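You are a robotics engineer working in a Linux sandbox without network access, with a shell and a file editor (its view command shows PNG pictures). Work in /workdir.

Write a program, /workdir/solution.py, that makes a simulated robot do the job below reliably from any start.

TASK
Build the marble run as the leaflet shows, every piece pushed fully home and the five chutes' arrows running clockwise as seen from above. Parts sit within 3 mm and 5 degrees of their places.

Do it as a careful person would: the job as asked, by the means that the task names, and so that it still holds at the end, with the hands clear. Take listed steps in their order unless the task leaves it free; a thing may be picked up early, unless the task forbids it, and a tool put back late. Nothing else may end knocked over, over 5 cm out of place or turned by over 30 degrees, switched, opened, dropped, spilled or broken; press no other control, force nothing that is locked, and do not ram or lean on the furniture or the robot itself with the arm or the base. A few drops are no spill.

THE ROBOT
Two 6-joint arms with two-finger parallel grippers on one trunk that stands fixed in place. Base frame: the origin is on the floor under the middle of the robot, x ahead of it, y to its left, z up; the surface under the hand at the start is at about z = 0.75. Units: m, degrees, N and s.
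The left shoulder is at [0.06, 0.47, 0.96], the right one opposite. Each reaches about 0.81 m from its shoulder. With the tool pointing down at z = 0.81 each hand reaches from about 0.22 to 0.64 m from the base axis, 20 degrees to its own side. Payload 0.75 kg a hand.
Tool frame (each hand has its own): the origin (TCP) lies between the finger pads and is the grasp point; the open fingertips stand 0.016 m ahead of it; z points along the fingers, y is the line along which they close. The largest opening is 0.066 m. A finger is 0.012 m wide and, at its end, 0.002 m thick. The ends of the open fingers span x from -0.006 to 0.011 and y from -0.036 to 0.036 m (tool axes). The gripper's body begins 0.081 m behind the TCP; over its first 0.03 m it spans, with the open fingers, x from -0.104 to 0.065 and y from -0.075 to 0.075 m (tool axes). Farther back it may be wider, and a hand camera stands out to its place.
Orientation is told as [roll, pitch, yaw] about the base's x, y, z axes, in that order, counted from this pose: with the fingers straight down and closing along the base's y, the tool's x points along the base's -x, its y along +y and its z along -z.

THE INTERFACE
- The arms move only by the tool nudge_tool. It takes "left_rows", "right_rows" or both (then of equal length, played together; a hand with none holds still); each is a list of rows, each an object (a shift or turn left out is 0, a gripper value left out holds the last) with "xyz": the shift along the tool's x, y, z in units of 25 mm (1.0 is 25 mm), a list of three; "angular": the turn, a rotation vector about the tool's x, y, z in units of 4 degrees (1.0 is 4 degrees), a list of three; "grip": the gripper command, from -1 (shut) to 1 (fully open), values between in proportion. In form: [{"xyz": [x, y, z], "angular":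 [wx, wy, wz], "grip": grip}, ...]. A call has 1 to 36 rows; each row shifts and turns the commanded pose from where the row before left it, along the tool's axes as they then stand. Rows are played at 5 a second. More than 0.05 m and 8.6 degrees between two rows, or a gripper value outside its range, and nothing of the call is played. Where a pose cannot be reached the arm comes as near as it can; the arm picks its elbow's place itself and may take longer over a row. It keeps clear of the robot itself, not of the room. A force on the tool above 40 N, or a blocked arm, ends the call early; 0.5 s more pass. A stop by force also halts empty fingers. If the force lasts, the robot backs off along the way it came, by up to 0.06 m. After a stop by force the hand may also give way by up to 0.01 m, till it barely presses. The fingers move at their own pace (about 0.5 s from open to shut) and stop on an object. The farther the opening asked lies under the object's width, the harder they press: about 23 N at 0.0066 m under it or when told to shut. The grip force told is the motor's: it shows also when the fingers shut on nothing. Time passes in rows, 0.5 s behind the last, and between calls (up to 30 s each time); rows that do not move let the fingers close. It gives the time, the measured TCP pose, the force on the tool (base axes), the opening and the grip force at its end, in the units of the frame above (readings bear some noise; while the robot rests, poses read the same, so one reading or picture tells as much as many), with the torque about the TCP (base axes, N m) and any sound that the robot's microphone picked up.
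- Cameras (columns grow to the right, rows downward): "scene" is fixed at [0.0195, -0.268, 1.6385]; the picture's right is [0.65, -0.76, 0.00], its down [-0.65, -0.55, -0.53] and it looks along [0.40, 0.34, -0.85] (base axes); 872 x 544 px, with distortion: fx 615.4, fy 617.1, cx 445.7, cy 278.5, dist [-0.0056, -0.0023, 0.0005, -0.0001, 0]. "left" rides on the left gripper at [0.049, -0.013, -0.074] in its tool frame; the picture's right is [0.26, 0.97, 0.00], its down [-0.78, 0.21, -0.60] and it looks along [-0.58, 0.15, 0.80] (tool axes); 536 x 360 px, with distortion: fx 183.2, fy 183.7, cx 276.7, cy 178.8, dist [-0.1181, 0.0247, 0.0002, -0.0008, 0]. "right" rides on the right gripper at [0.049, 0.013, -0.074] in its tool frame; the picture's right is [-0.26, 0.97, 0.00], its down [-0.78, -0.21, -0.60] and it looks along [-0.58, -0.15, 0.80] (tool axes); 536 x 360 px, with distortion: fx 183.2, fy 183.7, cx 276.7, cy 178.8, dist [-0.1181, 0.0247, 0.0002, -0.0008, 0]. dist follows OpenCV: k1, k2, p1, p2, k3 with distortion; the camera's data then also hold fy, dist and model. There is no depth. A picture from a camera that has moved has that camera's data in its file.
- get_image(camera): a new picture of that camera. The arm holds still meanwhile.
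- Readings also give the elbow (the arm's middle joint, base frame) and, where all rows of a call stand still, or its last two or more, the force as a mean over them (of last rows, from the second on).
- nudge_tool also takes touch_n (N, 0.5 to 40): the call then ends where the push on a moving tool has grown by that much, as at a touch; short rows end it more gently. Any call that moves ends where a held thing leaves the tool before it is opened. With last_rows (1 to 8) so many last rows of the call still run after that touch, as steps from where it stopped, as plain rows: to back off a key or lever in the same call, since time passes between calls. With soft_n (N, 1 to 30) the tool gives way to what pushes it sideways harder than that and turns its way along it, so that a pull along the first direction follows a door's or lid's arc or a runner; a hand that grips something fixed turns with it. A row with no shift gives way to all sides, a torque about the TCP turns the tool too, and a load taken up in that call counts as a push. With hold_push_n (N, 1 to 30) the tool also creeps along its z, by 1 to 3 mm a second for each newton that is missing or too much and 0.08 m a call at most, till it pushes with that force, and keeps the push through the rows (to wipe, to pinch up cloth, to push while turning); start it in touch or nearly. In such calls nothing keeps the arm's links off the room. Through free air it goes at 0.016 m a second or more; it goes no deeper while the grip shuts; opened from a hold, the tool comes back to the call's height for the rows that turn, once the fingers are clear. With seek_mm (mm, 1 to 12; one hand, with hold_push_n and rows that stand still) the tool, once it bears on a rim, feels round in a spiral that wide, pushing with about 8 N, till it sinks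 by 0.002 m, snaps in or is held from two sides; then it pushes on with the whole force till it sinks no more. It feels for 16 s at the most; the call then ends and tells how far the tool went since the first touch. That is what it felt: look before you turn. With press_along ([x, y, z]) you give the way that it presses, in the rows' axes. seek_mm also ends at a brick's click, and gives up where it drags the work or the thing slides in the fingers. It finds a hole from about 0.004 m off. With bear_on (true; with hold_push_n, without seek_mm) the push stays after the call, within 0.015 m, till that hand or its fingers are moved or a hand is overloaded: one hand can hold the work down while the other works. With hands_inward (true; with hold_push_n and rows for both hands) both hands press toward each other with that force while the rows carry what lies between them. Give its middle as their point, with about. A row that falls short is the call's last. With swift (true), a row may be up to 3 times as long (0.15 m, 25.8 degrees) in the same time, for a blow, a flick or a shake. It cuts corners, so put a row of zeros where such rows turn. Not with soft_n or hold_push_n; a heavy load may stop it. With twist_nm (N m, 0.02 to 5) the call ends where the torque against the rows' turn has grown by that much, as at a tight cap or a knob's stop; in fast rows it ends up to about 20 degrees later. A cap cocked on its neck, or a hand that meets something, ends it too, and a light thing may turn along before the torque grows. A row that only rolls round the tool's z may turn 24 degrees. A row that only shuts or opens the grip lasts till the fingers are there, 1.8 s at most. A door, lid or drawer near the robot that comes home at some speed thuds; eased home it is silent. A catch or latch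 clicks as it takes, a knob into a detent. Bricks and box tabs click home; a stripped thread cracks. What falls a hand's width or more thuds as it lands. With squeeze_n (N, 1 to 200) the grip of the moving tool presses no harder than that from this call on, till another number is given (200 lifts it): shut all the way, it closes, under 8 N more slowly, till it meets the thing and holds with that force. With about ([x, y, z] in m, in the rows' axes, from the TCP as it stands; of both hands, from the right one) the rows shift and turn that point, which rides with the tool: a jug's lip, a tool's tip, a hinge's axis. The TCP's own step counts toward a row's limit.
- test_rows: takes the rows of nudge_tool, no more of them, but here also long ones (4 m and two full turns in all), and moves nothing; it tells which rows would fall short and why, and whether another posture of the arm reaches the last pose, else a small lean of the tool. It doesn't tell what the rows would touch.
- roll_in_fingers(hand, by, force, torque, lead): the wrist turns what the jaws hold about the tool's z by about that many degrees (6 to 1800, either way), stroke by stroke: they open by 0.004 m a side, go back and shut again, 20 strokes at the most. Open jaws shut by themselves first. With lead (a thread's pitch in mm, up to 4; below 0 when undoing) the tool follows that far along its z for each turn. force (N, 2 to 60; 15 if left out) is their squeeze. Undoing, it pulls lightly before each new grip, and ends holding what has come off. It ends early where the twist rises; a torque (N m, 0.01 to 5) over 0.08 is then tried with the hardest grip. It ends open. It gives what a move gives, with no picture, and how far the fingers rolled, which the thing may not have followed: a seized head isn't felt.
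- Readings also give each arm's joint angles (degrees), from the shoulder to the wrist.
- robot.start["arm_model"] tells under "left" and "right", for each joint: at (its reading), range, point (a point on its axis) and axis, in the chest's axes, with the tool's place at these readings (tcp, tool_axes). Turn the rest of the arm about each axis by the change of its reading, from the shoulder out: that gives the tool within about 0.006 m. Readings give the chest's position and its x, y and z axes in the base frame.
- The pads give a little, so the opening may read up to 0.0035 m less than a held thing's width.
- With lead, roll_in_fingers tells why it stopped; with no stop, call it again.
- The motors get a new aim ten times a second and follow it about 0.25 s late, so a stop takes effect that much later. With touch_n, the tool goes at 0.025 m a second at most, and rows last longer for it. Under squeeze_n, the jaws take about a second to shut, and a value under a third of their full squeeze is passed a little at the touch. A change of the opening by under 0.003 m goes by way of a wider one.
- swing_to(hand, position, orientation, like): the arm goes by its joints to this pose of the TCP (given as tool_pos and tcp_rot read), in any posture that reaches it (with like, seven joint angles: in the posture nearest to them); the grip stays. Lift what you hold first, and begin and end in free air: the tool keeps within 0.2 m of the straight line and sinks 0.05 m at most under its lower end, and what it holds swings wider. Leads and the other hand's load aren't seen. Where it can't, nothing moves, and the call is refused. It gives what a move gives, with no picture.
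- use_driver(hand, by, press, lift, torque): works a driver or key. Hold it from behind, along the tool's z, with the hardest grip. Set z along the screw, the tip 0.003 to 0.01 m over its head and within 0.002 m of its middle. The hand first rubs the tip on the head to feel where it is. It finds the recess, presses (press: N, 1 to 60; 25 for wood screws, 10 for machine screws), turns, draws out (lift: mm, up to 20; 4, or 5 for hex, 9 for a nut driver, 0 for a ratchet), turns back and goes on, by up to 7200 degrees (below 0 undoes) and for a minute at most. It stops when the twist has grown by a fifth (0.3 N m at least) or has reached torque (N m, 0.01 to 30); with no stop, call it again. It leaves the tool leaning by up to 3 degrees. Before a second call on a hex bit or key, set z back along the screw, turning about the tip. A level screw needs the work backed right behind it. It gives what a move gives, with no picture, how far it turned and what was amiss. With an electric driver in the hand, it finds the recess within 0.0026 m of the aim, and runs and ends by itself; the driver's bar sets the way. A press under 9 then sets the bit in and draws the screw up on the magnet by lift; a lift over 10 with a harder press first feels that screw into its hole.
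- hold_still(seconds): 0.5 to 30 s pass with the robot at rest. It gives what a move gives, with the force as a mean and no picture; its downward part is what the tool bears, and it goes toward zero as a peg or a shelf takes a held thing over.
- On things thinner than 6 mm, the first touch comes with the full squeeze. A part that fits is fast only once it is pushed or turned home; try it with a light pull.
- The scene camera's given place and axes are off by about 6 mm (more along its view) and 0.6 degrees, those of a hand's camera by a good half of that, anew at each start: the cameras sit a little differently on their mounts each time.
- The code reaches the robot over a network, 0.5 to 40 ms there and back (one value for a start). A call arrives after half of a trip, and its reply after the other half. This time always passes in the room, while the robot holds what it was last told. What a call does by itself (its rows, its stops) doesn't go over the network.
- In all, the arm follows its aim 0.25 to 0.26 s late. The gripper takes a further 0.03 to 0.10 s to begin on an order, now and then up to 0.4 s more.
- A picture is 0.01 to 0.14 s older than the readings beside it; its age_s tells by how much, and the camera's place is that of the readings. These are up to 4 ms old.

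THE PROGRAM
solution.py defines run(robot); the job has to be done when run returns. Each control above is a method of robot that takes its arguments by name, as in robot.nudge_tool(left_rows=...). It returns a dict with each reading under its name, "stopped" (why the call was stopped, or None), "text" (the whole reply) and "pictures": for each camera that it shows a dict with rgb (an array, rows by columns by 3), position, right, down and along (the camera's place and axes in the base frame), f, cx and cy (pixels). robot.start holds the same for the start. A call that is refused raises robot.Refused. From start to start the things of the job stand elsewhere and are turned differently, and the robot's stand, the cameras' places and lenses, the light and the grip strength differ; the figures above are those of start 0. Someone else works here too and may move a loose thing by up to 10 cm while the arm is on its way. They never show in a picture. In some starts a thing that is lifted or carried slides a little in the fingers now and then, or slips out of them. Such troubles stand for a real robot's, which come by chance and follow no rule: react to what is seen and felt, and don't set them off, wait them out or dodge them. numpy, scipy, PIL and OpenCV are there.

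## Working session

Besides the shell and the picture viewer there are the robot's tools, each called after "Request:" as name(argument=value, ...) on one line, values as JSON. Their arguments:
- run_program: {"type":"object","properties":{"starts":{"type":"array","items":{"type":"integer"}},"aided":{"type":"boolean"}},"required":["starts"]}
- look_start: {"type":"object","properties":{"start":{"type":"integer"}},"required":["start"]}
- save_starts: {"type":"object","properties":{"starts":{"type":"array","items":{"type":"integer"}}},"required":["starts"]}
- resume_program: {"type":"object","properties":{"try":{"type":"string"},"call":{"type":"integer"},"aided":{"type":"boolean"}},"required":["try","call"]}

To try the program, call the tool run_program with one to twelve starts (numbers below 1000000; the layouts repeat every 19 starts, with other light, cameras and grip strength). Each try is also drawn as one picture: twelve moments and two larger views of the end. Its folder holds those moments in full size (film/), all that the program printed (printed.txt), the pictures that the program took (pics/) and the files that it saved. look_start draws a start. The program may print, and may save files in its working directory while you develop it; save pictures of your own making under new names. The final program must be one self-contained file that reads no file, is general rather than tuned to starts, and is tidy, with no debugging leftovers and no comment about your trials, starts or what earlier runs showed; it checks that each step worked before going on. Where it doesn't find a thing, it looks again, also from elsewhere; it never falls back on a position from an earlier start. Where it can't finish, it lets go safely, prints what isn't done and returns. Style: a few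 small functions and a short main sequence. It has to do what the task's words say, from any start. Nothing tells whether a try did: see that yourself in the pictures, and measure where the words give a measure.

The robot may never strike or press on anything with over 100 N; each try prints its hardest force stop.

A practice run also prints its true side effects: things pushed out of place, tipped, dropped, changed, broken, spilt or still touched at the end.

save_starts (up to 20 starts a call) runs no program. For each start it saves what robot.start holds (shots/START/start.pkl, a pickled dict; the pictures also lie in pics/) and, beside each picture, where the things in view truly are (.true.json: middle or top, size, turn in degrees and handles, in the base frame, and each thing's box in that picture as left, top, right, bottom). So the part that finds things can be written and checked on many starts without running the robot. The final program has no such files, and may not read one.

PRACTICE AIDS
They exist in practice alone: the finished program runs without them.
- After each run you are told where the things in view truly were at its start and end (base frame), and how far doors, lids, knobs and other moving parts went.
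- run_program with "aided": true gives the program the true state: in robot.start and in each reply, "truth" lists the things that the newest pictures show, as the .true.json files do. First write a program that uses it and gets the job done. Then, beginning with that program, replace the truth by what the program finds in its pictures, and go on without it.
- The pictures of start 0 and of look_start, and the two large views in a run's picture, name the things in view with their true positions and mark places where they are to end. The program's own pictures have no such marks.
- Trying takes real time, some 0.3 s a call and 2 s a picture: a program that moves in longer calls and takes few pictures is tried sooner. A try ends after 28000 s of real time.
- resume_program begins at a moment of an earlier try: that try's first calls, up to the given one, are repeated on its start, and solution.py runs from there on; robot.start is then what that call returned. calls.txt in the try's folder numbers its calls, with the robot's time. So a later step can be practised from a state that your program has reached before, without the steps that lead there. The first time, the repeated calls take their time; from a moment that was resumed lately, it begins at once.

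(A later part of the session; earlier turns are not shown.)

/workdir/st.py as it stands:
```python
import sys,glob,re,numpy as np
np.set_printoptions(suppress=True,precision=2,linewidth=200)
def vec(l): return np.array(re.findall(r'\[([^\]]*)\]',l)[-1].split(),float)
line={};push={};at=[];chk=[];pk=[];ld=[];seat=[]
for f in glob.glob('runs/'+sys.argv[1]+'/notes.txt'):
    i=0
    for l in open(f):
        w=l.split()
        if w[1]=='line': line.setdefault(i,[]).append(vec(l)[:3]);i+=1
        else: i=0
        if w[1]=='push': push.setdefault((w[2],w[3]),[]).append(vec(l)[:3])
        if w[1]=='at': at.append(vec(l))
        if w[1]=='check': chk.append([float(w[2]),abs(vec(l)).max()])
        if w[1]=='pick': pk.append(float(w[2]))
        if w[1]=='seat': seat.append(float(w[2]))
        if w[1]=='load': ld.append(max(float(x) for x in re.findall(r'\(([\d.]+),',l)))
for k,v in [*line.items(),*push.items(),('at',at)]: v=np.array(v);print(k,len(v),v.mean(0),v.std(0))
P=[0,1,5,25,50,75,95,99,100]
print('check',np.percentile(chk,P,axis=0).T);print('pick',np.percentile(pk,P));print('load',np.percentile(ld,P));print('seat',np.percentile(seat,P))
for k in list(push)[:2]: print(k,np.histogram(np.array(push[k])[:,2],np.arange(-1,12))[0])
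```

Request:
run_program(starts=[1,2,3,4,5,6,7,8,9,10,11,14], aided=true)

```text
start 1: the program ran to its end; ended at 821 s after 469 calls; force stops 0; side effects: none; picture: runs/017_start1/film.png
truly, at the start (base frame, m): finish dish middle [0.412, -0.071, 0.778], turned 4.0 degrees; blue chute middle [0.63, 0.235, 0.778], turned -88.0 degrees; red chute middle [0.425, -0.205, 0.778], turned 93.0 degrees; yellow chute middle [0.425, 0.189, 0.778], turned -175.0 degrees; purple chute middle [0.532, 0.327, 0.775], turned -140.0 degrees; orange chute middle [0.415, 0.321, 0.775], turned 108.0 degrees; column tube middle [0.63, -0.15, 0.778], turned -90.0 degrees; column tube middle [0.63, -0.213, 0.778], turned -90.0 degrees; column tube middle [0.587, -0.298, 0.778], turned -62.0 degrees; column tube middle [0.56, -0.162, 0.778], turned 22.0 degrees; column tube middle [0.397, 0.02, 0.778], turned 72.0 degrees; column tube middle [0.516, -0.215, 0.778], turned 2.0 degrees; column tube middle [0.457, 0.018, 0.778], turned 94.0 degrees; column tube middle [0.328, -0.175, 0.765], turned -102.0 degrees; column tube middle [0.59, 0.091, 0.778], turned -114.0 degrees; column tube middle [0.323, 0.066, 0.765], turned 101.0 degrees
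truly, at the end (base frame, m): finish dish middle [0.547, 0.002, 0.786], turned -45.0 degrees; blue chute middle [0.517, -0.019, 0.822], turned 90.0 degrees; red chute middle [0.567, -0.069, 0.857], turned 180.0 degrees; yellow chute middle [0.617, -0.019, 0.893], turned -90.0 degrees; purple chute middle [0.567, 0.03, 0.929], turned 0.0 degrees; orange chute middle [0.518, -0.019, 0.965], turned 91.0 degrees; column tube middle [0.517, 0.03, 0.893], turned -81.0 degrees; column tube middle [0.517, 0.03, 0.857], turned -96.0 degrees; column tube middle [0.618, -0.069, 0.786], turned -91.0 degrees; column tube middle [0.518, -0.069, 0.786], turned 4.0 degrees; column tube middle [0.617, 0.032, 0.786], turned 45.0 degrees; column tube middle [0.617, 0.032, 0.822], turned 63.0 degrees; column tube middle [0.518, -0.069, 0.893], turned 180.0 degrees; column tube middle [0.617, 0.031, 0.857], turned -98.0 degrees; column tube middle [0.518, -0.069, 0.929], turned -75.0 degrees; marble funnel middle [0.518, -0.069, 1.001], turned -45.0 degrees
The marble run is built.
calls 469 cpu 35

start 2: the program ran to its end; ended at 604 s after 354 calls; force stops 0; side effects: none; picture: runs/017_start2/film.png
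truly, at the start (base frame, m): finish dish middle [0.316, -0.013, 0.774], turned 89.0 degrees; blue chute middle [0.58, 0.235, 0.778], turned -88.0 degrees; red chute middle [0.355, -0.291, 0.778], turned 96.0 degrees; yellow chute middle [0.463, 0.294, 0.775], turned -97.0 degrees; purple chute middle [0.52, 0.151, 0.778], turned 90.0 degrees; orange chute middle [0.354, 0.263, 0.778], turned -110.0 degrees; column tube middle [0.58, -0.15, 0.778], turned -90.0 degrees; column tube middle [0.58, -0.213, 0.778], turned -90.0 degrees; column tube middle [0.559, -0.273, 0.778], turned 3.0 degrees; column tube middle [0.448, -0.297, 0.778], turned 177.0 degrees; column tube middle [0.461, -0.223, 0.778], turned -42.0 degrees; column tube middle [0.317, -0.109, 0.772], turned 130.0 degrees; column tube middle [0.311, -0.181, 0.772], turned 155.0 degrees; column tube middle [0.396, -0.045, 0.778], turned -47.0 degrees; column tube middle [0.663, 0.09, 0.765], turned -79.0 degrees; column tube middle [0.445, 0.125, 0.778], turned -126.0 degrees
truly, at the end (base frame, m): finish dish middle [0.498, 0.002, 0.786], turned -44.0 degrees; blue chute middle [0.468, -0.019, 0.822], turned 90.0 degrees; red chute middle [0.519, -0.069, 0.858], turned -179.0 degrees; yellow chute middle [0.568, -0.018, 0.893], turned -90.0 degrees; purple chute middle [0.518, 0.031, 0.93], turned 1.0 degrees; orange chute middle [0.354, 0.263, 0.778], turned -110.0 degrees; column tube middle [0.469, -0.07, 0.894], turned -114.0 degrees; column tube middle [0.467, 0.031, 0.894], turned -130.0 degrees; column tube middle [0.569, -0.068, 0.822], turned 71.0 degrees; column tube middle [0.469, -0.069, 0.786], turned 36.0 degrees; column tube middle [0.569, -0.069, 0.786], turned -146.0 degrees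; column tube middle [0.568, 0.032, 0.822], turned 170.0 degrees; column tube middle [0.468, 0.031, 0.858], turned -168.0 degrees; column tube middle [0.569, 0.032, 0.786], turned -14.0 degrees; column tube middle [0.663, 0.09, 0.765], turned -79.0 degrees; column tube middle [0.568, 0.032, 0.857], turned -56.0 degrees
Not finished: found no way to fetch the next tube piece. Not in place: tube, orange, spire, funnel.
calls 354 cpu 35

start 3: the program ran to its end; ended at 713 s after 435 calls; force stops 0; side effects: none; picture: runs/017_start3/film.png
truly, at the start (base frame, m): finish dish middle [0.359, -0.054, 0.778], turned -47.0 degrees; blue chute middle [0.607, 0.232, 0.775], turned -171.0 degrees; red chute middle [0.321, -0.274, 0.775], turned 110.0 degrees; yellow chute middle [0.433, 0.248, 0.778], turned -94.0 degrees; purple chute middle [0.502, 0.23, 0.778], turned 83.0 degrees; orange chute middle [0.38, 0.235, 0.778], turned -87.0 degrees; column tube middle [0.58, -0.15, 0.778], turned -90.0 degrees; column tube middle [0.58, -0.213, 0.778], turned -90.0 degrees; column tube middle [0.573, -0.317, 0.778], turned -139.0 degrees; column tube middle [0.395, -0.233, 0.778], turned 43.0 degrees; column tube middle [0.529, -0.222, 0.778], turned -67.0 degrees; column tube middle [0.514, -0.276, 0.778], turned -90.0 degrees; column tube middle [0.53, -0.166, 0.778], turned -168.0 degrees; column tube middle [0.396, -0.175, 0.778], turned -161.0 degrees; column tube middle [0.66, 0.17, 0.772], turned 94.0 degrees; column tube middle [0.472, 0.1, 0.778], turned 115.0 degrees
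truly, at the end (base frame, m): finish dish middle [0.497, 0.002, 0.786], turned -45.0 degrees; blue chute middle [0.467, -0.019, 0.822], turned 90.0 degrees; red chute middle [0.517, -0.069, 0.857], turned 180.0 degrees; yellow chute middle [0.567, -0.019, 0.893], turned -90.0 degrees; purple chute middle [0.517, 0.031, 0.929], turned 0.0 degrees; orange chute middle [0.467, -0.018, 0.965], turned 90.0 degrees; column tube middle [0.467, -0.068, 0.929], turned -27.0 degrees; column tube middle [0.567, -0.069, 0.822], turned -42.0 degrees; column tube middle [0.467, -0.069, 0.786], turned -130.0 degrees; column tube middle [0.467, 0.031, 0.893], turned 0.0 degrees; column tube middle [0.568, 0.031, 0.822], turned -85.0 degrees; column tube middle [0.567, -0.069, 0.786], turned -123.0 degrees; column tube middle [0.467, 0.031, 0.857], turned 178.0 degrees; column tube middle [0.467, -0.069, 0.893], turned -129.0 degrees; column tube middle [0.568, 0.031, 0.857], turned 69.0 degrees; column tube middle [0.568, 0.03, 0.786], turned 172.0 degrees
Trying again: the tube piece isn't where it was
The marble run is built.
calls 435 cpu 27

start 4: the program ran to its end; ended at 805 s after 451 calls; force stops 0; side effects: none; picture: runs/017_start4/film.png
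truly, at the start (base frame, m): finish dish middle [0.3, -0.047, 0.776], turned 20.0 degrees; blue chute middle [0.53, 0.185, 0.778], turned -88.0 degrees; red chute middle [0.318, -0.359, 0.777], turned 178.0 degrees; yellow chute middle [0.4, 0.185, 0.778], turned 88.0 degrees; purple chute middle [0.465, 0.19, 0.778], turned -92.0 degrees; orange chute middle [0.33, 0.185, 0.778], turned -87.0 degrees; column tube middle [0.53, -0.2, 0.778], turned -90.0 degrees; column tube middle [0.53, -0.263, 0.778], turned -90.0 degrees; column tube middle [0.496, -0.369, 0.778], turned 43.0 degrees; column tube middle [0.369, -0.205, 0.778], turned -96.0 degrees; column tube middle [0.464, -0.263, 0.778], turned -90.0 degrees; column tube middle [0.255, -0.249, 0.772], turned 177.0 degrees; column tube middle [0.421, -0.317, 0.778], turned 119.0 degrees; column tube middle [0.398, -0.263, 0.778], turned -90.0 degrees; column tube middle [0.618, 0.053, 0.766], turned -94.0 degrees; column tube middle [0.331, -0.131, 0.778], turned -62.0 degrees
truly, at the end (base frame, m): finish dish middle [0.448, -0.049, 0.786], turned -46.0 degrees; blue chute middle [0.418, -0.069, 0.822], turned 89.0 degrees; red chute middle [0.467, -0.12, 0.857], turned 179.0 degrees; yellow chute middle [0.518, -0.071, 0.893], turned -90.0 degrees; purple chute middle [0.468, -0.02, 0.929], turned -1.0 degrees; orange chute middle [0.418, -0.068, 0.965], turned 90.0 degrees; column tube middle [0.417, -0.119, 0.893], turned -168.0 degrees; column tube middle [0.519, -0.021, 0.786], turned -129.0 degrees; column tube middle [0.518, -0.121, 0.786], turned 74.0 degrees; column tube middle [0.517, -0.121, 0.822], turned 134.0 degrees; column tube middle [0.519, -0.021, 0.822], turned 175.0 degrees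; column tube middle [0.418, -0.019, 0.857], turned 68.0 degrees; column tube middle [0.418, -0.12, 0.786], turned -11.0 degrees; column tube middle [0.418, -0.019, 0.893], turned 137.0 degrees; column tube middle [0.417, -0.118, 0.929], turned -42.0 degrees; column tube middle [0.518, -0.021, 0.857], turned -110.0 degrees
The marble run is built.
calls 451 cpu 34

start 5: the program ran to its end; ended at 749 s after 433 calls; force stops 0; side effects: none; picture: runs/017_start5/film.png
truly, at the start (base frame, m): finish dish middle [0.387, 0.029, 0.778], turned -87.0 degrees; blue chute middle [0.662, 0.184, 0.772], turned 91.0 degrees; red chute middle [0.349, -0.096, 0.775], turned -34.0 degrees; yellow chute middle [0.45, 0.285, 0.778], turned 88.0 degrees; purple chute middle [0.515, 0.29, 0.778], turned -92.0 degrees; orange chute middle [0.381, 0.362, 0.775], turned -88.0 degrees; column tube middle [0.58, -0.1, 0.778], turned -90.0 degrees; column tube middle [0.58, -0.163, 0.778], turned -90.0 degrees; column tube middle [0.53, -0.203, 0.778], turned 19.0 degrees; column tube middle [0.271, -0.177, 0.765], turned 89.0 degrees; column tube middle [0.52, -0.121, 0.778], turned -151.0 degrees; column tube middle [0.502, -0.252, 0.778], turned 93.0 degrees; column tube middle [0.464, -0.109, 0.778], turned 100.0 degrees; column tube middle [0.416, -0.191, 0.778], turned -60.0 degrees; column tube middle [0.537, 0.149, 0.778], turned 98.0 degrees; column tube middle [0.31, 0.076, 0.772], turned 154.0 degrees
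truly, at the end (base frame, m): finish dish middle [0.497, 0.05, 0.786], turned -45.0 degrees; blue chute middle [0.468, 0.029, 0.822], turned 90.0 degrees; red chute middle [0.518, -0.021, 0.857], turned -180.0 degrees; yellow chute middle [0.568, 0.029, 0.893], turned -90.0 degrees; purple chute middle [0.518, 0.079, 0.929], turned 0.0 degrees; orange chute middle [0.468, 0.029, 0.965], turned 89.0 degrees; column tube middle [0.467, -0.022, 0.893], turned -119.0 degrees; column tube middle [0.568, 0.079, 0.857], turned -110.0 degrees; column tube middle [0.569, -0.02, 0.786], turned -14.0 degrees; column tube middle [0.468, -0.021, 0.929], turned -75.0 degrees; column tube middle [0.568, -0.02, 0.822], turned 163.0 degrees; column tube middle [0.469, -0.021, 0.786], turned 164.0 degrees; column tube middle [0.468, 0.079, 0.857], turned 43.0 degrees; column tube middle [0.468, 0.079, 0.893], turned 59.0 degrees; column tube middle [0.568, 0.079, 0.822], turned 131.0 degrees; column tube middle [0.569, 0.079, 0.786], turned 51.0 degrees
The marble run is built.
calls 433 cpu 28

start 6: the program ran to its end; ended at 770 s after 436 calls; force stops 0; side effects: none; picture: runs/017_start6/film.png
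truly, at the start (base frame, m): finish dish middle [0.391, 0.012, 0.776], turned 6.0 degrees; blue chute middle [0.63, 0.285, 0.778], turned -88.0 degrees; red chute middle [0.398, -0.062, 0.775], turned 175.0 degrees; yellow chute middle [0.43, 0.275, 0.778], turned 177.0 degrees; purple chute middle [0.565, 0.29, 0.778], turned -92.0 degrees; orange chute middle [0.429, 0.379, 0.775], turned 104.0 degrees; column tube middle [0.63, -0.1, 0.778], turned -90.0 degrees; column tube middle [0.63, -0.163, 0.778], turned -90.0 degrees; column tube middle [0.61, -0.258, 0.778], turned 21.0 degrees; column tube middle [0.564, -0.1, 0.778], turned -90.0 degrees; column tube middle [0.478, -0.237, 0.778], turned -74.0 degrees; column tube middle [0.509, -0.121, 0.778], turned 106.0 degrees; column tube middle [0.348, -0.205, 0.772], turned 179.0 degrees; column tube middle [0.403, -0.253, 0.778], turned 1.0 degrees; column tube middle [0.71, 0.251, 0.772], turned 91.0 degrees; column tube middle [0.496, 0.366, 0.777], turned 70.0 degrees
truly, at the end (base frame, m): finish dish middle [0.547, 0.053, 0.786], turned -44.0 degrees; blue chute middle [0.518, 0.032, 0.822], turned 91.0 degrees; red chute middle [0.568, -0.018, 0.857], turned -179.0 degrees; yellow chute middle [0.617, 0.033, 0.893], turned -89.0 degrees; purple chute middle [0.566, 0.082, 0.929], turned 1.0 degrees; orange chute middle [0.517, 0.032, 0.965], turned 91.0 degrees; column tube middle [0.519, -0.018, 0.929], turned -80.0 degrees; column tube middle [0.619, -0.017, 0.786], turned 6.0 degrees; column tube middle [0.516, 0.081, 0.893], turned -119.0 degrees; column tube middle [0.519, -0.018, 0.786], turned -175.0 degrees; column tube middle [0.516, 0.081, 0.857], turned 61.0 degrees; column tube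 middle [0.616, 0.083, 0.857], turned -118.0 degrees; column tube middle [0.618, -0.017, 0.822], turned -91.0 degrees; column tube middle [0.617, 0.083, 0.822], turned 109.0 degrees; marble funnel middle [0.517, -0.018, 1.001], turned 37.0 degrees; spire middle [0.517, 0.082, 1.001], turned -69.0 degrees
Trying again: the tube piece isn't where it was
The marble run is built.
calls 436 cpu 32

start 7: the program ran to its end; ended at 783 s after 449 calls; force stops 0; side effects: none; picture: runs/017_start7/film.png
truly, at the start (base frame, m): finish dish middle [0.387, -0.021, 0.778], turned -87.0 degrees; blue chute middle [0.58, 0.235, 0.778], turned -88.0 degrees; red chute middle [0.432, -0.201, 0.778], turned 4.0 degrees; yellow chute middle [0.45, 0.235, 0.778], turned 88.0 degrees; purple chute middle [0.515, 0.24, 0.778], turned -92.0 degrees; orange chute middle [0.351, 0.128, 0.778], turned -91.0 degrees; column tube middle [0.575, -0.163, 0.778], turned -96.0 degrees; column tube middle [0.56, -0.226, 0.778], turned -40.0 degrees; column tube middle [0.557, -0.303, 0.778], turned 96.0 degrees; column tube middle [0.498, 0.105, 0.778], turned 179.0 degrees; column tube middle [0.31, -0.261, 0.772], turned 28.0 degrees; column tube middle [0.503, -0.278, 0.778], turned -116.0 degrees; column tube middle [0.391, -0.15, 0.778], turned -179.0 degrees; column tube middle [0.301, -0.192, 0.772], turned 71.0 degrees; column tube middle [0.575, 0.115, 0.778], turned -90.0 degrees; column tube middle [0.276, -0.01, 0.765], turned -85.0 degrees
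truly, at the end (base frame, m): finish dish middle [0.495, 0.002, 0.786], turned -44.0 degrees; blue chute middle [0.466, -0.019, 0.822], turned 91.0 degrees; red chute middle [0.517, -0.069, 0.857], turned -180.0 degrees; yellow chute middle [0.566, -0.019, 0.893], turned -89.0 degrees; purple chute middle [0.515, 0.03, 0.929], turned 0.0 degrees; orange chute middle [0.465, -0.02, 0.965], turned 90.0 degrees; column tube middle [0.466, -0.07, 0.893], turned -136.0 degrees; column tube middle [0.467, -0.069, 0.786], turned -136.0 degrees; column tube middle [0.567, -0.069, 0.822], turned 39.0 degrees; column tube middle [0.566, 0.031, 0.786], turned 135.0 degrees; column tube middle [0.566, 0.031, 0.857], turned -35.0 degrees; column tube middle [0.567, -0.069, 0.786], turned -149.0 degrees; column tube middle [0.465, 0.03, 0.893], turned -144.0 degrees; column tube middle [0.465, 0.03, 0.857], turned -18.0 degrees; column tube middle [0.566, 0.031, 0.822], turned -138.0 degrees; column tube middle [0.466, -0.07, 0.929], turned 122.0 degrees
The marble run is built.
calls 449 cpu 35

start 8: the program ran to its end; ended at 857 s after 485 calls; force stops 0; side effects: none; picture: runs/017_start8/film.png
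truly, at the start (base frame, m): finish dish middle [0.387, -0.021, 0.778], turned -87.0 degrees; blue chute middle [0.58, 0.235, 0.778], turned -88.0 degrees; red chute middle [0.375, -0.205, 0.778], turned 93.0 degrees; yellow chute middle [0.45, 0.235, 0.778], turned 88.0 degrees; purple chute middle [0.515, 0.24, 0.778], turned -92.0 degrees; orange chute middle [0.34, 0.275, 0.775], turned 27.0 degrees; column tube middle [0.58, -0.15, 0.778], turned -90.0 degrees; column tube middle [0.539, -0.208, 0.778], turned -23.0 degrees; column tube middle [0.566, -0.319, 0.778], turned 41.0 degrees; column tube middle [0.301, -0.157, 0.772], turned 82.0 degrees; column tube middle [0.458, -0.135, 0.778], turned -1.0 degrees; column tube middle [0.503, -0.265, 0.778], turned -72.0 degrees; column tube middle [0.3, -0.305, 0.772], turned -46.0 degrees; column tube middle [0.448, -0.213, 0.778], turned -90.0 degrees; column tube middle [0.66, 0.098, 0.765], turned -93.0 degrees; column tube middle [0.305, -0.098, 0.772], turned 1.0 degrees
truly, at the end (base frame, m): finish dish middle [0.498, 0.001, 0.786], turned -45.0 degrees; blue chute middle [0.468, -0.02, 0.822], turned 90.0 degrees; red chute middle [0.518, -0.07, 0.857], turned 180.0 degrees; yellow chute middle [0.568, -0.021, 0.893], turned -90.0 degrees; purple chute middle [0.518, 0.029, 0.929], turned 0.0 degrees; orange chute middle [0.468, -0.021, 0.965], turned 90.0 degrees; column tube middle [0.468, 0.029, 0.893], turned -86.0 degrees; column tube middle [0.468, -0.07, 0.893], turned -126.0 degrees; column tube middle [0.569, -0.07, 0.786], turned 149.0 degrees; column tube middle [0.569, 0.03, 0.822], turned 112.0 degrees; column tube middle [0.468, 0.029, 0.857], turned -67.0 degrees; column tube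 middle [0.568, 0.029, 0.857], turned 14.0 degrees; column tube middle [0.469, -0.07, 0.786], turned -166.0 degrees; column tube middle [0.568, -0.07, 0.822], turned -26.0 degrees; column tube middle [0.468, -0.071, 0.929], turned -109.0 degrees; column tube middle [0.569, 0.03, 0.786], turned 45.0 degrees
Trying again: the tube piece isn't where it was
The marble run is built.
calls 485 cpu 36

start 9: the program ran to its end; ended at 842 s after 524 calls; force stops 0; side effects: none; picture: runs/017_start9/film.png
truly, at the start (base frame, m): finish dish middle [0.361, 0.081, 0.778], turned -71.0 degrees; blue chute middle [0.654, 0.254, 0.772], turned 95.0 degrees; red chute middle [0.38, -0.309, 0.778], turned -89.0 degrees; yellow chute middle [0.413, 0.321, 0.775], turned 111.0 degrees; purple chute middle [0.506, 0.162, 0.778], turned -49.0 degrees; orange chute middle [0.321, 0.32, 0.772], turned -101.0 degrees; column tube middle [0.566, -0.162, 0.778], turned 59.0 degrees; column tube middle [0.58, -0.213, 0.778], turned -90.0 degrees; column tube middle [0.526, -0.313, 0.778], turned 51.0 degrees; column tube middle [0.411, -0.112, 0.778], turned 168.0 degrees; column tube middle [0.448, -0.166, 0.778], turned -179.0 degrees; column tube middle [0.271, -0.233, 0.766], turned -86.0 degrees; column tube middle [0.309, -0.132, 0.772], turned -2.0 degrees; column tube middle [0.506, -0.208, 0.778], turned -104.0 degrees; column tube middle [0.665, 0.09, 0.772], turned -172.0 degrees; column tube middle [0.39, -0.031, 0.778], turned -166.0 degrees
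truly, at the end (base frame, m): finish dish middle [0.497, 0.001, 0.786], turned -45.0 degrees; blue chute middle [0.467, -0.021, 0.822], turned 90.0 degrees; red chute middle [0.517, -0.071, 0.857], turned -180.0 degrees; yellow chute middle [0.567, -0.02, 0.893], turned -90.0 degrees; purple chute middle [0.517, 0.029, 0.929], turned 1.0 degrees; orange chute middle [0.467, -0.022, 0.965], turned 90.0 degrees; column tube middle [0.467, 0.029, 0.893], turned 11.0 degrees; column tube middle [0.568, -0.07, 0.822], turned -117.0 degrees; column tube middle [0.468, -0.071, 0.786], turned -15.0 degrees; column tube middle [0.567, 0.03, 0.857], turned -152.0 degrees; column tube middle [0.467, 0.029, 0.857], turned 112.0 degrees; column tube middle [0.467, -0.071, 0.929], turned 106.0 degrees; column tube middle [0.568, 0.03, 0.822], turned 55.0 degrees; column tube middle [0.568, -0.07, 0.786], turned -179.0 degrees; column tube middle [0.468, -0.071, 0.893], turned -174.0 degrees; column tube middle [0.568, 0.03, 0.786], turned -125.0 degrees
Trying again: the tube piece isn't where it was
Trying again: the spire piece doesn't go in
The marble run is built.
calls 524 cpu 33

start 10: the program ran to its end; ended at 999 s after 671 calls; force stops 0; side effects: none; picture: runs/017_start10/film.png
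truly, at the start (base frame, m): finish dish middle [0.349, 0.091, 0.778], turned 162.0 degrees; blue chute middle [0.58, 0.385, 0.778], turned -88.0 degrees; red chute middle [0.375, -0.055, 0.778], turned 93.0 degrees; yellow chute middle [0.45, 0.385, 0.778], turned 88.0 degrees; purple chute middle [0.5, 0.393, 0.778], turned -90.0 degrees; orange chute middle [0.342, 0.351, 0.775], turned -27.0 degrees; column tube middle [0.58, 0.0, 0.778], turned -90.0 degrees; column tube middle [0.547, -0.049, 0.778], turned -93.0 degrees; column tube middle [0.58, -0.126, 0.778], turned -90.0 degrees; column tube middle [0.388, 0.168, 0.778], turned -24.0 degrees; column tube middle [0.458, -0.141, 0.778], turned -141.0 degrees; column tube middle [0.523, 0.013, 0.778], turned 168.0 degrees; column tube middle [0.315, -0.075, 0.772], turned -33.0 degrees; column tube middle [0.427, -0.081, 0.778], turned 99.0 degrees; column tube middle [0.663, 0.373, 0.772], turned 166.0 degrees; column tube middle [0.34, 0.251, 0.778], turned -171.0 degrees
truly, at the end (base frame, m): finish dish middle [0.499, 0.151, 0.786], turned -45.0 degrees; blue chute middle [0.469, 0.13, 0.822], turned 90.0 degrees; red chute middle [0.519, 0.08, 0.857], turned 180.0 degrees; yellow chute middle [0.569, 0.13, 0.893], turned -90.0 degrees; purple chute middle [0.52, 0.18, 0.929], turned 0.0 degrees; orange chute middle [0.469, 0.13, 0.965], turned 89.0 degrees; column tube middle [0.468, 0.08, 0.929], turned -88.0 degrees; column tube middle [0.569, 0.18, 0.857], turned -121.0 degrees; column tube middle [0.47, 0.181, 0.893], turned -163.0 degrees; column tube middle [0.469, 0.08, 0.786], turned 48.0 degrees; column tube middle [0.47, 0.18, 0.857], turned -174.0 degrees; column tube middle [0.469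, 0.08, 0.893], turned 156.0 degrees; column tube middle [0.57, 0.08, 0.786], turned -20.0 degrees; column tube middle [0.569, 0.08, 0.822], turned 119.0 degrees; column tube middle [0.569, 0.18, 0.822], turned 112.0 degrees; column tube middle [0.569, 0.18, 0.786], turned -76.0 degrees
Trying again: the tube piece isn't where it was
Trying again: the spire piece doesn't go in
Trying again: the spire piece doesn't go in
Trying again: the spire piece doesn't go in
The marble run is built.
calls 671 cpu 38

start 11: the program ran to its end; ended at 807 s after 461 calls; force stops 0; side effects: none; picture: runs/017_start11/film.png
truly, at the start (base frame, m): finish dish middle [0.284, 0.011, 0.776], turned 65.0 degrees; blue chute middle [0.53, 0.285, 0.778], turned -88.0 degrees; red chute middle [0.325, -0.155, 0.778], turned 93.0 degrees; yellow chute middle [0.4, 0.285, 0.778], turned 88.0 degrees; purple chute middle [0.471, 0.241, 0.778], turned 92.0 degrees; orange chute middle [0.256, 0.251, 0.772], turned -95.0 degrees; column tube middle [0.53, -0.1, 0.778], turned -90.0 degrees; column tube middle [0.522, -0.176, 0.778], turned -121.0 degrees; column tube middle [0.53, -0.226, 0.778], turned -90.0 degrees; column tube middle [0.464, -0.1, 0.778], turned -90.0 degrees; column tube middle [0.264, -0.228, 0.774], turned 177.0 degrees; column tube middle [0.475, -0.253, 0.778], turned -7.0 degrees; column tube middle [0.398, -0.1, 0.778], turned -90.0 degrees; column tube middle [0.398, -0.163, 0.778], turned -90.0 degrees; column tube middle [0.559, 0.151, 0.778], turned 56.0 degrees; column tube middle [0.342, 0.366, 0.777], turned 67.0 degrees
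truly, at the end (base frame, m): finish dish middle [0.449, 0.051, 0.786], turned -44.0 degrees; blue chute middle [0.42, 0.03, 0.822], turned 90.0 degrees; red chute middle [0.471, -0.02, 0.857], turned -180.0 degrees; yellow chute middle [0.521, 0.03, 0.893], turned -90.0 degrees; purple chute middle [0.471, 0.08, 0.929], turned 0.0 degrees; orange chute middle [0.421, 0.03, 0.965], turned 90.0 degrees; column tube middle [0.421, -0.02, 0.929], turned -34.0 degrees; column tube middle [0.42, 0.079, 0.857], turned -164.0 degrees; column tube middle [0.521, -0.02, 0.822], turned -136.0 degrees; column tube middle [0.421, -0.02, 0.893], turned -82.0 degrees; column tube middle [0.52, -0.019, 0.786], turned 66.0 degrees; column tube middle [0.421, -0.02, 0.786], turned -123.0 degrees; column tube middle [0.52, 0.08, 0.857], turned -34.0 degrees; column tube middle [0.42, 0.08, 0.893], turned 154.0 degrees; column tube middle [0.52, 0.08, 0.822], turned 48.0 degrees; column tube middle [0.521, 0.081, 0.786], turned -69.0 degrees
Trying again: stopped in row 9 (right hand): the held thing left the tool; the commanded pose is now the measured one
The marble run is built.
calls 461 cpu 34

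start 14: the program ran to its end; ended at 938 s after 523 calls; force stops 0; side effects: none; picture: runs/017_start14/film.png
truly, at the start (base frame, m): finish dish middle [0.296, 0.059, 0.778], turned 145.0 degrees; blue chute middle [0.593, 0.257, 0.769], turned -110.0 degrees; red chute middle [0.325, -0.155, 0.778], turned 93.0 degrees; yellow chute middle [0.374, 0.28, 0.778], turned -120.0 degrees; purple chute middle [0.465, 0.29, 0.778], turned -92.0 degrees; orange chute middle [0.234, 0.374, 0.766], turned 85.0 degrees; column tube middle [0.53, -0.1, 0.778], turned -90.0 degrees; column tube middle [0.53, -0.163, 0.778], turned -90.0 degrees; column tube middle [0.516, -0.259, 0.778], turned -123.0 degrees; column tube middle [0.26, -0.201, 0.772], turned -108.0 degrees; column tube middle [0.394, -0.12, 0.778], turned -12.0 degrees; column tube middle [0.411, -0.258, 0.778], turned 116.0 degrees; column tube middle [0.244, -0.112, 0.772], turned 10.0 degrees; column tube middle [0.355, -0.257, 0.778], turned -153.0 degrees; column tube middle [0.525, 0.165, 0.778], turned -90.0 degrees; column tube middle [0.458, 0.182, 0.778], turned -178.0 degrees
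truly, at the end (base frame, m): finish dish middle [0.449, 0.051, 0.786], turned -45.0 degrees; blue chute middle [0.42, 0.029, 0.822], turned 91.0 degrees; red chute middle [0.471, -0.02, 0.857], turned -179.0 degrees; yellow chute middle [0.52, 0.03, 0.893], turned -89.0 degrees; purple chute middle [0.469, 0.08, 0.929], turned 0.0 degrees; orange chute middle [0.42, 0.03, 0.965], turned 91.0 degrees; column tube middle [0.421, -0.02, 0.929], turned -108.0 degrees; column tube middle [0.419, 0.079, 0.893], turned -110.0 degrees; column tube middle [0.419, 0.079, 0.857], turned -55.0 degrees; column tube middle [0.421, -0.02, 0.893], turned -30.0 degrees; column tube middle [0.521, -0.02, 0.786], turned -110.0 degrees; column tube middle [0.52, 0.08, 0.857], turned 42.0 degrees; column tube middle [0.421, -0.02, 0.786], turned -83.0 degrees; column tube middle [0.521, -0.019, 0.822], turned 103.0 degrees; column tube middle [0.52, 0.08, 0.822], turned -30.0 degrees; column tube middle [0.52, 0.08, 0.786], turned -85.0 degrees
Trying again: the tube piece isn't where it was
The marble run is built.
calls 523 cpu 48
```

```bash
cd /workdir && python st.py '017*'; grep -E "plan|SETB|#|forget|searched|calib" runs/017_start2/notes.txt; echo; grep -n -A70 "plan spire" runs/017_start9/notes.txt | cut -c1-170 | head -130
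```

```text
0 249 [-0.08  0.03 11.22] [0.66 0.64 1.19]
1 133 [-0.11  0.01  9.73] [0.7  0.69 1.22]
2 76 [-0.07  0.14  9.78] [0.67 0.69 1.31]
3 48 [0.06 0.02 9.7 ] [0.77 0.69 1.26]
('5', '0') 249 [ 0.01 -0.05  4.86] [0.61 0.67 1.57]
('2', '0') 248 [ 0.1  -0.02  2.36] [0.64 0.59 1.36]
('0', '3') 246 [0.28 0.08 0.51] [0.69 0.61 1.38]
('0', '6') 246 [0.06 0.13 0.33] [0.72 0.59 1.26]
at 238 [ 0.06 -0.08  0.04 -0.01 -0.02  0.01] [0.87 0.77 0.88 0.19 0.21 0.16]
check [[0.58 0.62 0.68 0.77 0.81 0.85 0.93 0.96 0.98]
 [0.1  0.11 0.2  0.4  0.6  0.8  1.2  1.69 2.  ]]
pick [0.08 0.13 0.69 0.79 0.84 0.89 0.96 0.99 1.  ]
load [0.47 0.57 0.62 0.69 0.73 0.79 0.88 0.93 0.97]
seat [0.62 0.65 0.7  0.77 0.82 0.86 0.95 0.99 1.  ]
('5', '0') [ 0  7  6 14 28 56 87 43  5  2  0  0]
('2', '0') [ 7 25 70 73 41 21  9  2  0  0  0  0]
26 calibrated left 10 11 True [ 0.1  0.  -0.1  1.9 -1.7  1.7] [-47. -21.  -2.]
47 calibrated right 10 11 True [ 0.1  0.3  0.1 -4.3  1.6 -1.2] [ 19. -15.  -2.]
47 plan tube left cost 1.5 pick 0.2 hold 0 tilt 35 az 60 from [384. -45. 778.] up 1.0 SEAT
65 plan tube right cost 0.7 pick 0.1 hold 0 tilt 28 az 15 from [ 459. -220.  778.] up 1.0 SEAT
86 plan dish right cost 1.9 pick 0.6 hold 1 tilt 35 az 90 from [304. -18. 771.] up 0.9 SEAT
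107 plan tube right cost 0.3 pick 0.1 hold 0 tilt 20 az 15 from [ 450. -295.  777.] up 1.0 SEAT
128 plan tube left cost 1.1 pick 0.3 hold 0 tilt 35 az 90 from [ 308. -114.  772.] up 1.0 SEAT
147 plan tube right cost 0.5 pick 0.1 hold 0 tilt 28 az 180 from [ 560. -264.  777.] up 1.0 SEAT
166 plan blue left cost 4.5 pick 0.1 hold 0 tilt 20 az 15 from [553. 245. 776.] up 1.0 to [383. -90. 778.] up 1.0
179 plan blue right cost 0.3 pick 0.1 hold 0 tilt 20 az 15 from [385. -90. 778.] up 1.0 SEAT
202 plan tube left cost 1.5 pick 0.6 hold 1 tilt 35 az 30 from [424. 127. 778.] up 1.0 SEAT
222 plan red right cost 0.3 pick 0.1 hold 1 tilt 20 az 195 from [ 357. -294.  778.] up 1.0 SEAT
241 plan tube right cost 0.5 pick 0.1 hold 0 tilt 28 az 180 from [ 307. -186.  771.] up 1.0 SEAT
260 plan yellow left cost 3.8 pick 0.8 hold 0 tilt 53 az 0 from [432. 297. 774.] up 1.0 SEAT
282 plan tube right cost 0.5 pick 0.1 hold 0 tilt 28 az 240 from [ 578. -203.  778.] up 1.0 SEAT
301 plan tube right cost 0.7 pick 0.4 hold 0 tilt 20 az 195 from [ 574. -140.  778.] up 1.0 SEAT
320 plan purple left cost 4.5 pick 0.0 hold 1 tilt 0 az 15 from [497. 157. 778.] up 1.0 to [471. 281. 778.] up 1.0
332 plan purple left cost 0.5 pick 0.1 hold 0 tilt 28 az 345 from [469. 282. 779.] up 1.0 SEAT
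353 SETBACK found no way to fetch the next tube piece

272:402 plan spire right cost 0.9 pick 0.2 hold 0 tilt 35 az 285 from [ 444. -235.  772.] up 1.0 SEAT
273-405     pick 0.73 62 [ 0.2  0.5  0.6  0.4 -0.2  0. ]
274-407     at [-2.5  0.2 -1.5 -0.   0.5  0.2]
275-408     closed 0.0307 [-0.6  0.4 -1.8  0.1 -0.  -0.1]
276-410     load [(0.58, 47), (0.73, 45)] [ 1.  -0.1 -1.5  0.6 -4.9 -0.4]
277-410     seat 0.81 488 [ 0.6 -0.8 -0.5  0.2  0.1  0.4] [ 0.  -0.  -0.1]
278-412     load [(0.68, 44), (0.26, 43)] [ 0.2  0.2 -0.3 -0.1  0.   0. ]
279-412     seat 0.79 485 [ 0.5 -1.1 -0.6  0.2  0.2 -0. ] [-0.  -0.  -0.1]
280-413       line [ 0.7 -0.1  3.4]
281-414       push 5 0 [-0.1 -0.5  5.5]
282-415       push 2 0 [1.1 0.3 2.6]
283-416       push 0 3 [0.6 0.1 2.7]
284-417       push 0 6 [0.7 0.  2.3]
285-420     load [(0.73, 44), (0.3, 47)] [-0.1  0.  -0.   0.1 -1.  -0. ]
286-420     seat 0.8 487 [ 0.8 -1.4 -0.8  0.3  0.2  0.1] [ 0.1  0.  -0.1]
287-421       line [-0.   0.2 12. ]
288-422       push 5 0 [-0.1 -0.3  6.3]
289-423       push 2 0 [ 0.1 -0.4  3.6]
290-424       push 0 3 [0.3 0.  2.4]
291-425       push 0 6 [ 0.2 -0.1  2. ]
292-428     load [(0.62, 45), (0.42, 43)] [-0.1 -0.1  0.1 -0.2 -1.2  0.1]
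293-428     seat 0.81 490 [ 0.3 -1.2 -0.6  0.4  0.  -0.1] [ 0.  -0.1 -0.1]
294-429       line [ 0.9 -0.9 12.8]
295-430       line [ 0.4 -0.1  7.2]
296-431       push 5 0 [-0.6 -0.8  4.1]
297-432       push 2 0 [0.7 0.  4.7]
298-433       push 0 3 [0.1 0.3 2.2]
299-434       push 0 6 [-0.2  0.1  2. ]
300-437     load [(0.75, 44), (0.47, 43)] [ 0.1  0.  -0.4  0.  -0.2 -0. ]
301-437     seat 0.79 497 [ 0.3 -1.3 -0.5  0.4  0.1 -0. ] [ 0.1 -0.1 -0. ]
302-438       line [0.  0.1 9. ]
303-439       push 5 0 [-0.5 -1.2  7.5]
304-440       push 2 0 [ 0.2 -0.8  2.7]
305-441       push 0 3 [ 0.3 -0.5  2.2]
306-442       push 0 6 [0.8 0.1 2.1]
307-445     load [(0.57, 44), (0.35, 43)] [ 0.   0.1 -0.3  0.  -0.  -0. ]
308-445     seat 0.8 499 [ 0.9 -0.3 -1.   0.1  0.2 -0.3] [ 0.   0.1 -0. ]
309-446       line [ 0.3 -0.4 12.2]
310-447       push 5 0 [-0.3 -0.5  5.4]
311-448       push 2 0 [-0.5  0.6  3.2]
312-449       push 0 3 [-0.5  0.   2.9]
313-450       push 0 6 [0.4 1.3 2.6]
314-453     load [(0.59, 44), (0.31, 42)] [ 0.1  0.  -0.2  0.  -0.4 -0. ]
315-453     seat 0.79 490 [ 0.8 -0.1 -0.8  0.1  0.1 -0.1] [-0.  0. -0.]
316-454       line [-0.6  0.3 12.6]
317-455       push 5 0 [-0.5  0.1  6.6]
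318-456       push 2 0 [-0.1  0.5  3.6]
319-457       push 0 3 [-1.2 -0.2  3.4]
320-458       push 0 6 [0.7 0.9 2.5]
321-461     load [(0.77, 43), (0.42, 43)] [-0.   0.1  0.2  0.1 -1.  -0. ]
322-461     seat 0.79 497 [ 0.4 -0.2 -0.7 -0.   0.2 -0.1] [-0.   0.1 -0. ]
323-462       line [ 0.3  0.1 12.1]
324-463       push 5 0 [ 0.7 -1.3  6.9]
325-464       push 2 0 [-0.5 -1.   5.3]
326-465       push 0 3 [-0.8  0.2  2.9]
327-466       push 0 6 [0.1 1.1 2.3]
328-469 SETBACK the spire piece doesn't go in
329-471     load [(0.84, 43), (0.84, 44)] [ 0.  -0.  -0.1  0.1 -0.8 -0. ]
330-476     down [ 1.2 -0.   1.5  0.2 -0.4 -0.1]
331:478 plan spire right cost 1.9 pick 0.2 hold 0 tilt 41 az 300 from [ 446. -235.  774.] up 1.0 SEAT
332-480     pick 0.81 63 [ 0.2 -0.5 -0.5  1.   0.4  0. ]
333-482     at [-0.  -0.6 -1.9 -0.  -0.1  0.3]
334-483     closed 0.0306 [-0.6 -0.8 -2.9  0.3  0.1 -0.1]
335-485     load [(0.58, 46), (0.71, 48)] [ 2.   0.   0.3  0.7 -4.9 -0.6]
336-485     seat 0.84 328 [ 0.9 -0.  -1.1  0.1  0.2  0.2] [ 0.1  0.2 -0.1]
337-487     load [(0.71, 47), (0.66, 46)] [ 0.1  0.  -0.3 -0.2  0.2  0.1]
338-487     seat 0.83 405 [ 1.  -0.5 -1.   0.1  0.2 -0.1] [ 0.1  0.2 -0.1]
339-488       line [ 0.1 -0.5 12.3]
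340-489       push 5 0 [-1.2  0.4  3. ]
341-490       push 2 0 [-1.   1.3  3.1]
342-491       push 0 3 [-0.9  0.8  3. ]
343-492       push 0 6 [-1.8 -0.2  3.1]
344-495     load [(0.66, 48), (0.66, 48)] [-0.1  0.   0.4  0.1 -0.5 -0.1]
345-495     seat 0.83 396 [-0.7 -1.1 -1.1  0.1 -0.2  0.4] [-0.   0.1 -0.1]
346-496       line [ 1.3 -0.3 12.3]
347-497       line [ 0.5 -0.4 11.2]
348-498       push 5 0 [-0.3 -0.2  3.7]
349-499       push 2 0 [-1.1 -0.1  2.9]
350-500       push 0 3 [0.6 1.4 2. ]
351-501       push 0 6 [-0.2  0.9  1.5]
352-505     seat 0.83 335 [-1.1 -0.7 -0.9  0.1 -0.1  0.2] [-0.   0.2 -0.1]
353-505     check 0.98 52 [-0.3 -0.6  1.6]
354-505 plan funnel right cost 0.3 pick 0.2 hold 0 tilt 28 az 180 from [303.  -0. 778.] up 1.0 SEAT
355-507     pick 0.88 135 [-0.5  0.4 -0.8 -0.7  0.2 -0. ]
356-509     at [-0.5 -0.7 -0.3  0.   0.1 -0.2]
357-510     closed 0.0547 [-0.9 -0.4 -0.7  0.2  0.   0.1]
358-512     load [(0.72, 103), (0.76, 103)] [-1.5 -0.3  0.8 -0.4  0.4  0.2]
359-512     seat 0.82 420 [-0.4 -0.1 -0.7  0.2  0.  -0. ] [-0.  -0.1 -0.1]
360-514     load [(0.8, 103), (0.78, 104)] [ 0.1 -0.   0.  -0.1  0.1  0.1]
361-514     seat 0.81 428 [ 0.5 -0.9 -0.7  0.2  0.1  0. ] [-0.  -0.  -0.1]
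362-515       line [-0.4 -0.1 13.9]
363-516       push 5 0 [-1.9 -0.7  0.3]
364-517       push 2 0 [-0.3 -0.5  0.8]
365-518       push 0 3 [-0.2  0.  -0.3]
366-519       push 0 6 [-0.5 -0.6 -0.2]
367-523     seat 0.81 389 [-0.1 -1.  -0.5  0.2  0.1 -0.1] [-0.3 -0.1 -0. ]
368-523     check 0.92 126 [-0.2 -0.7 -0.3]
```

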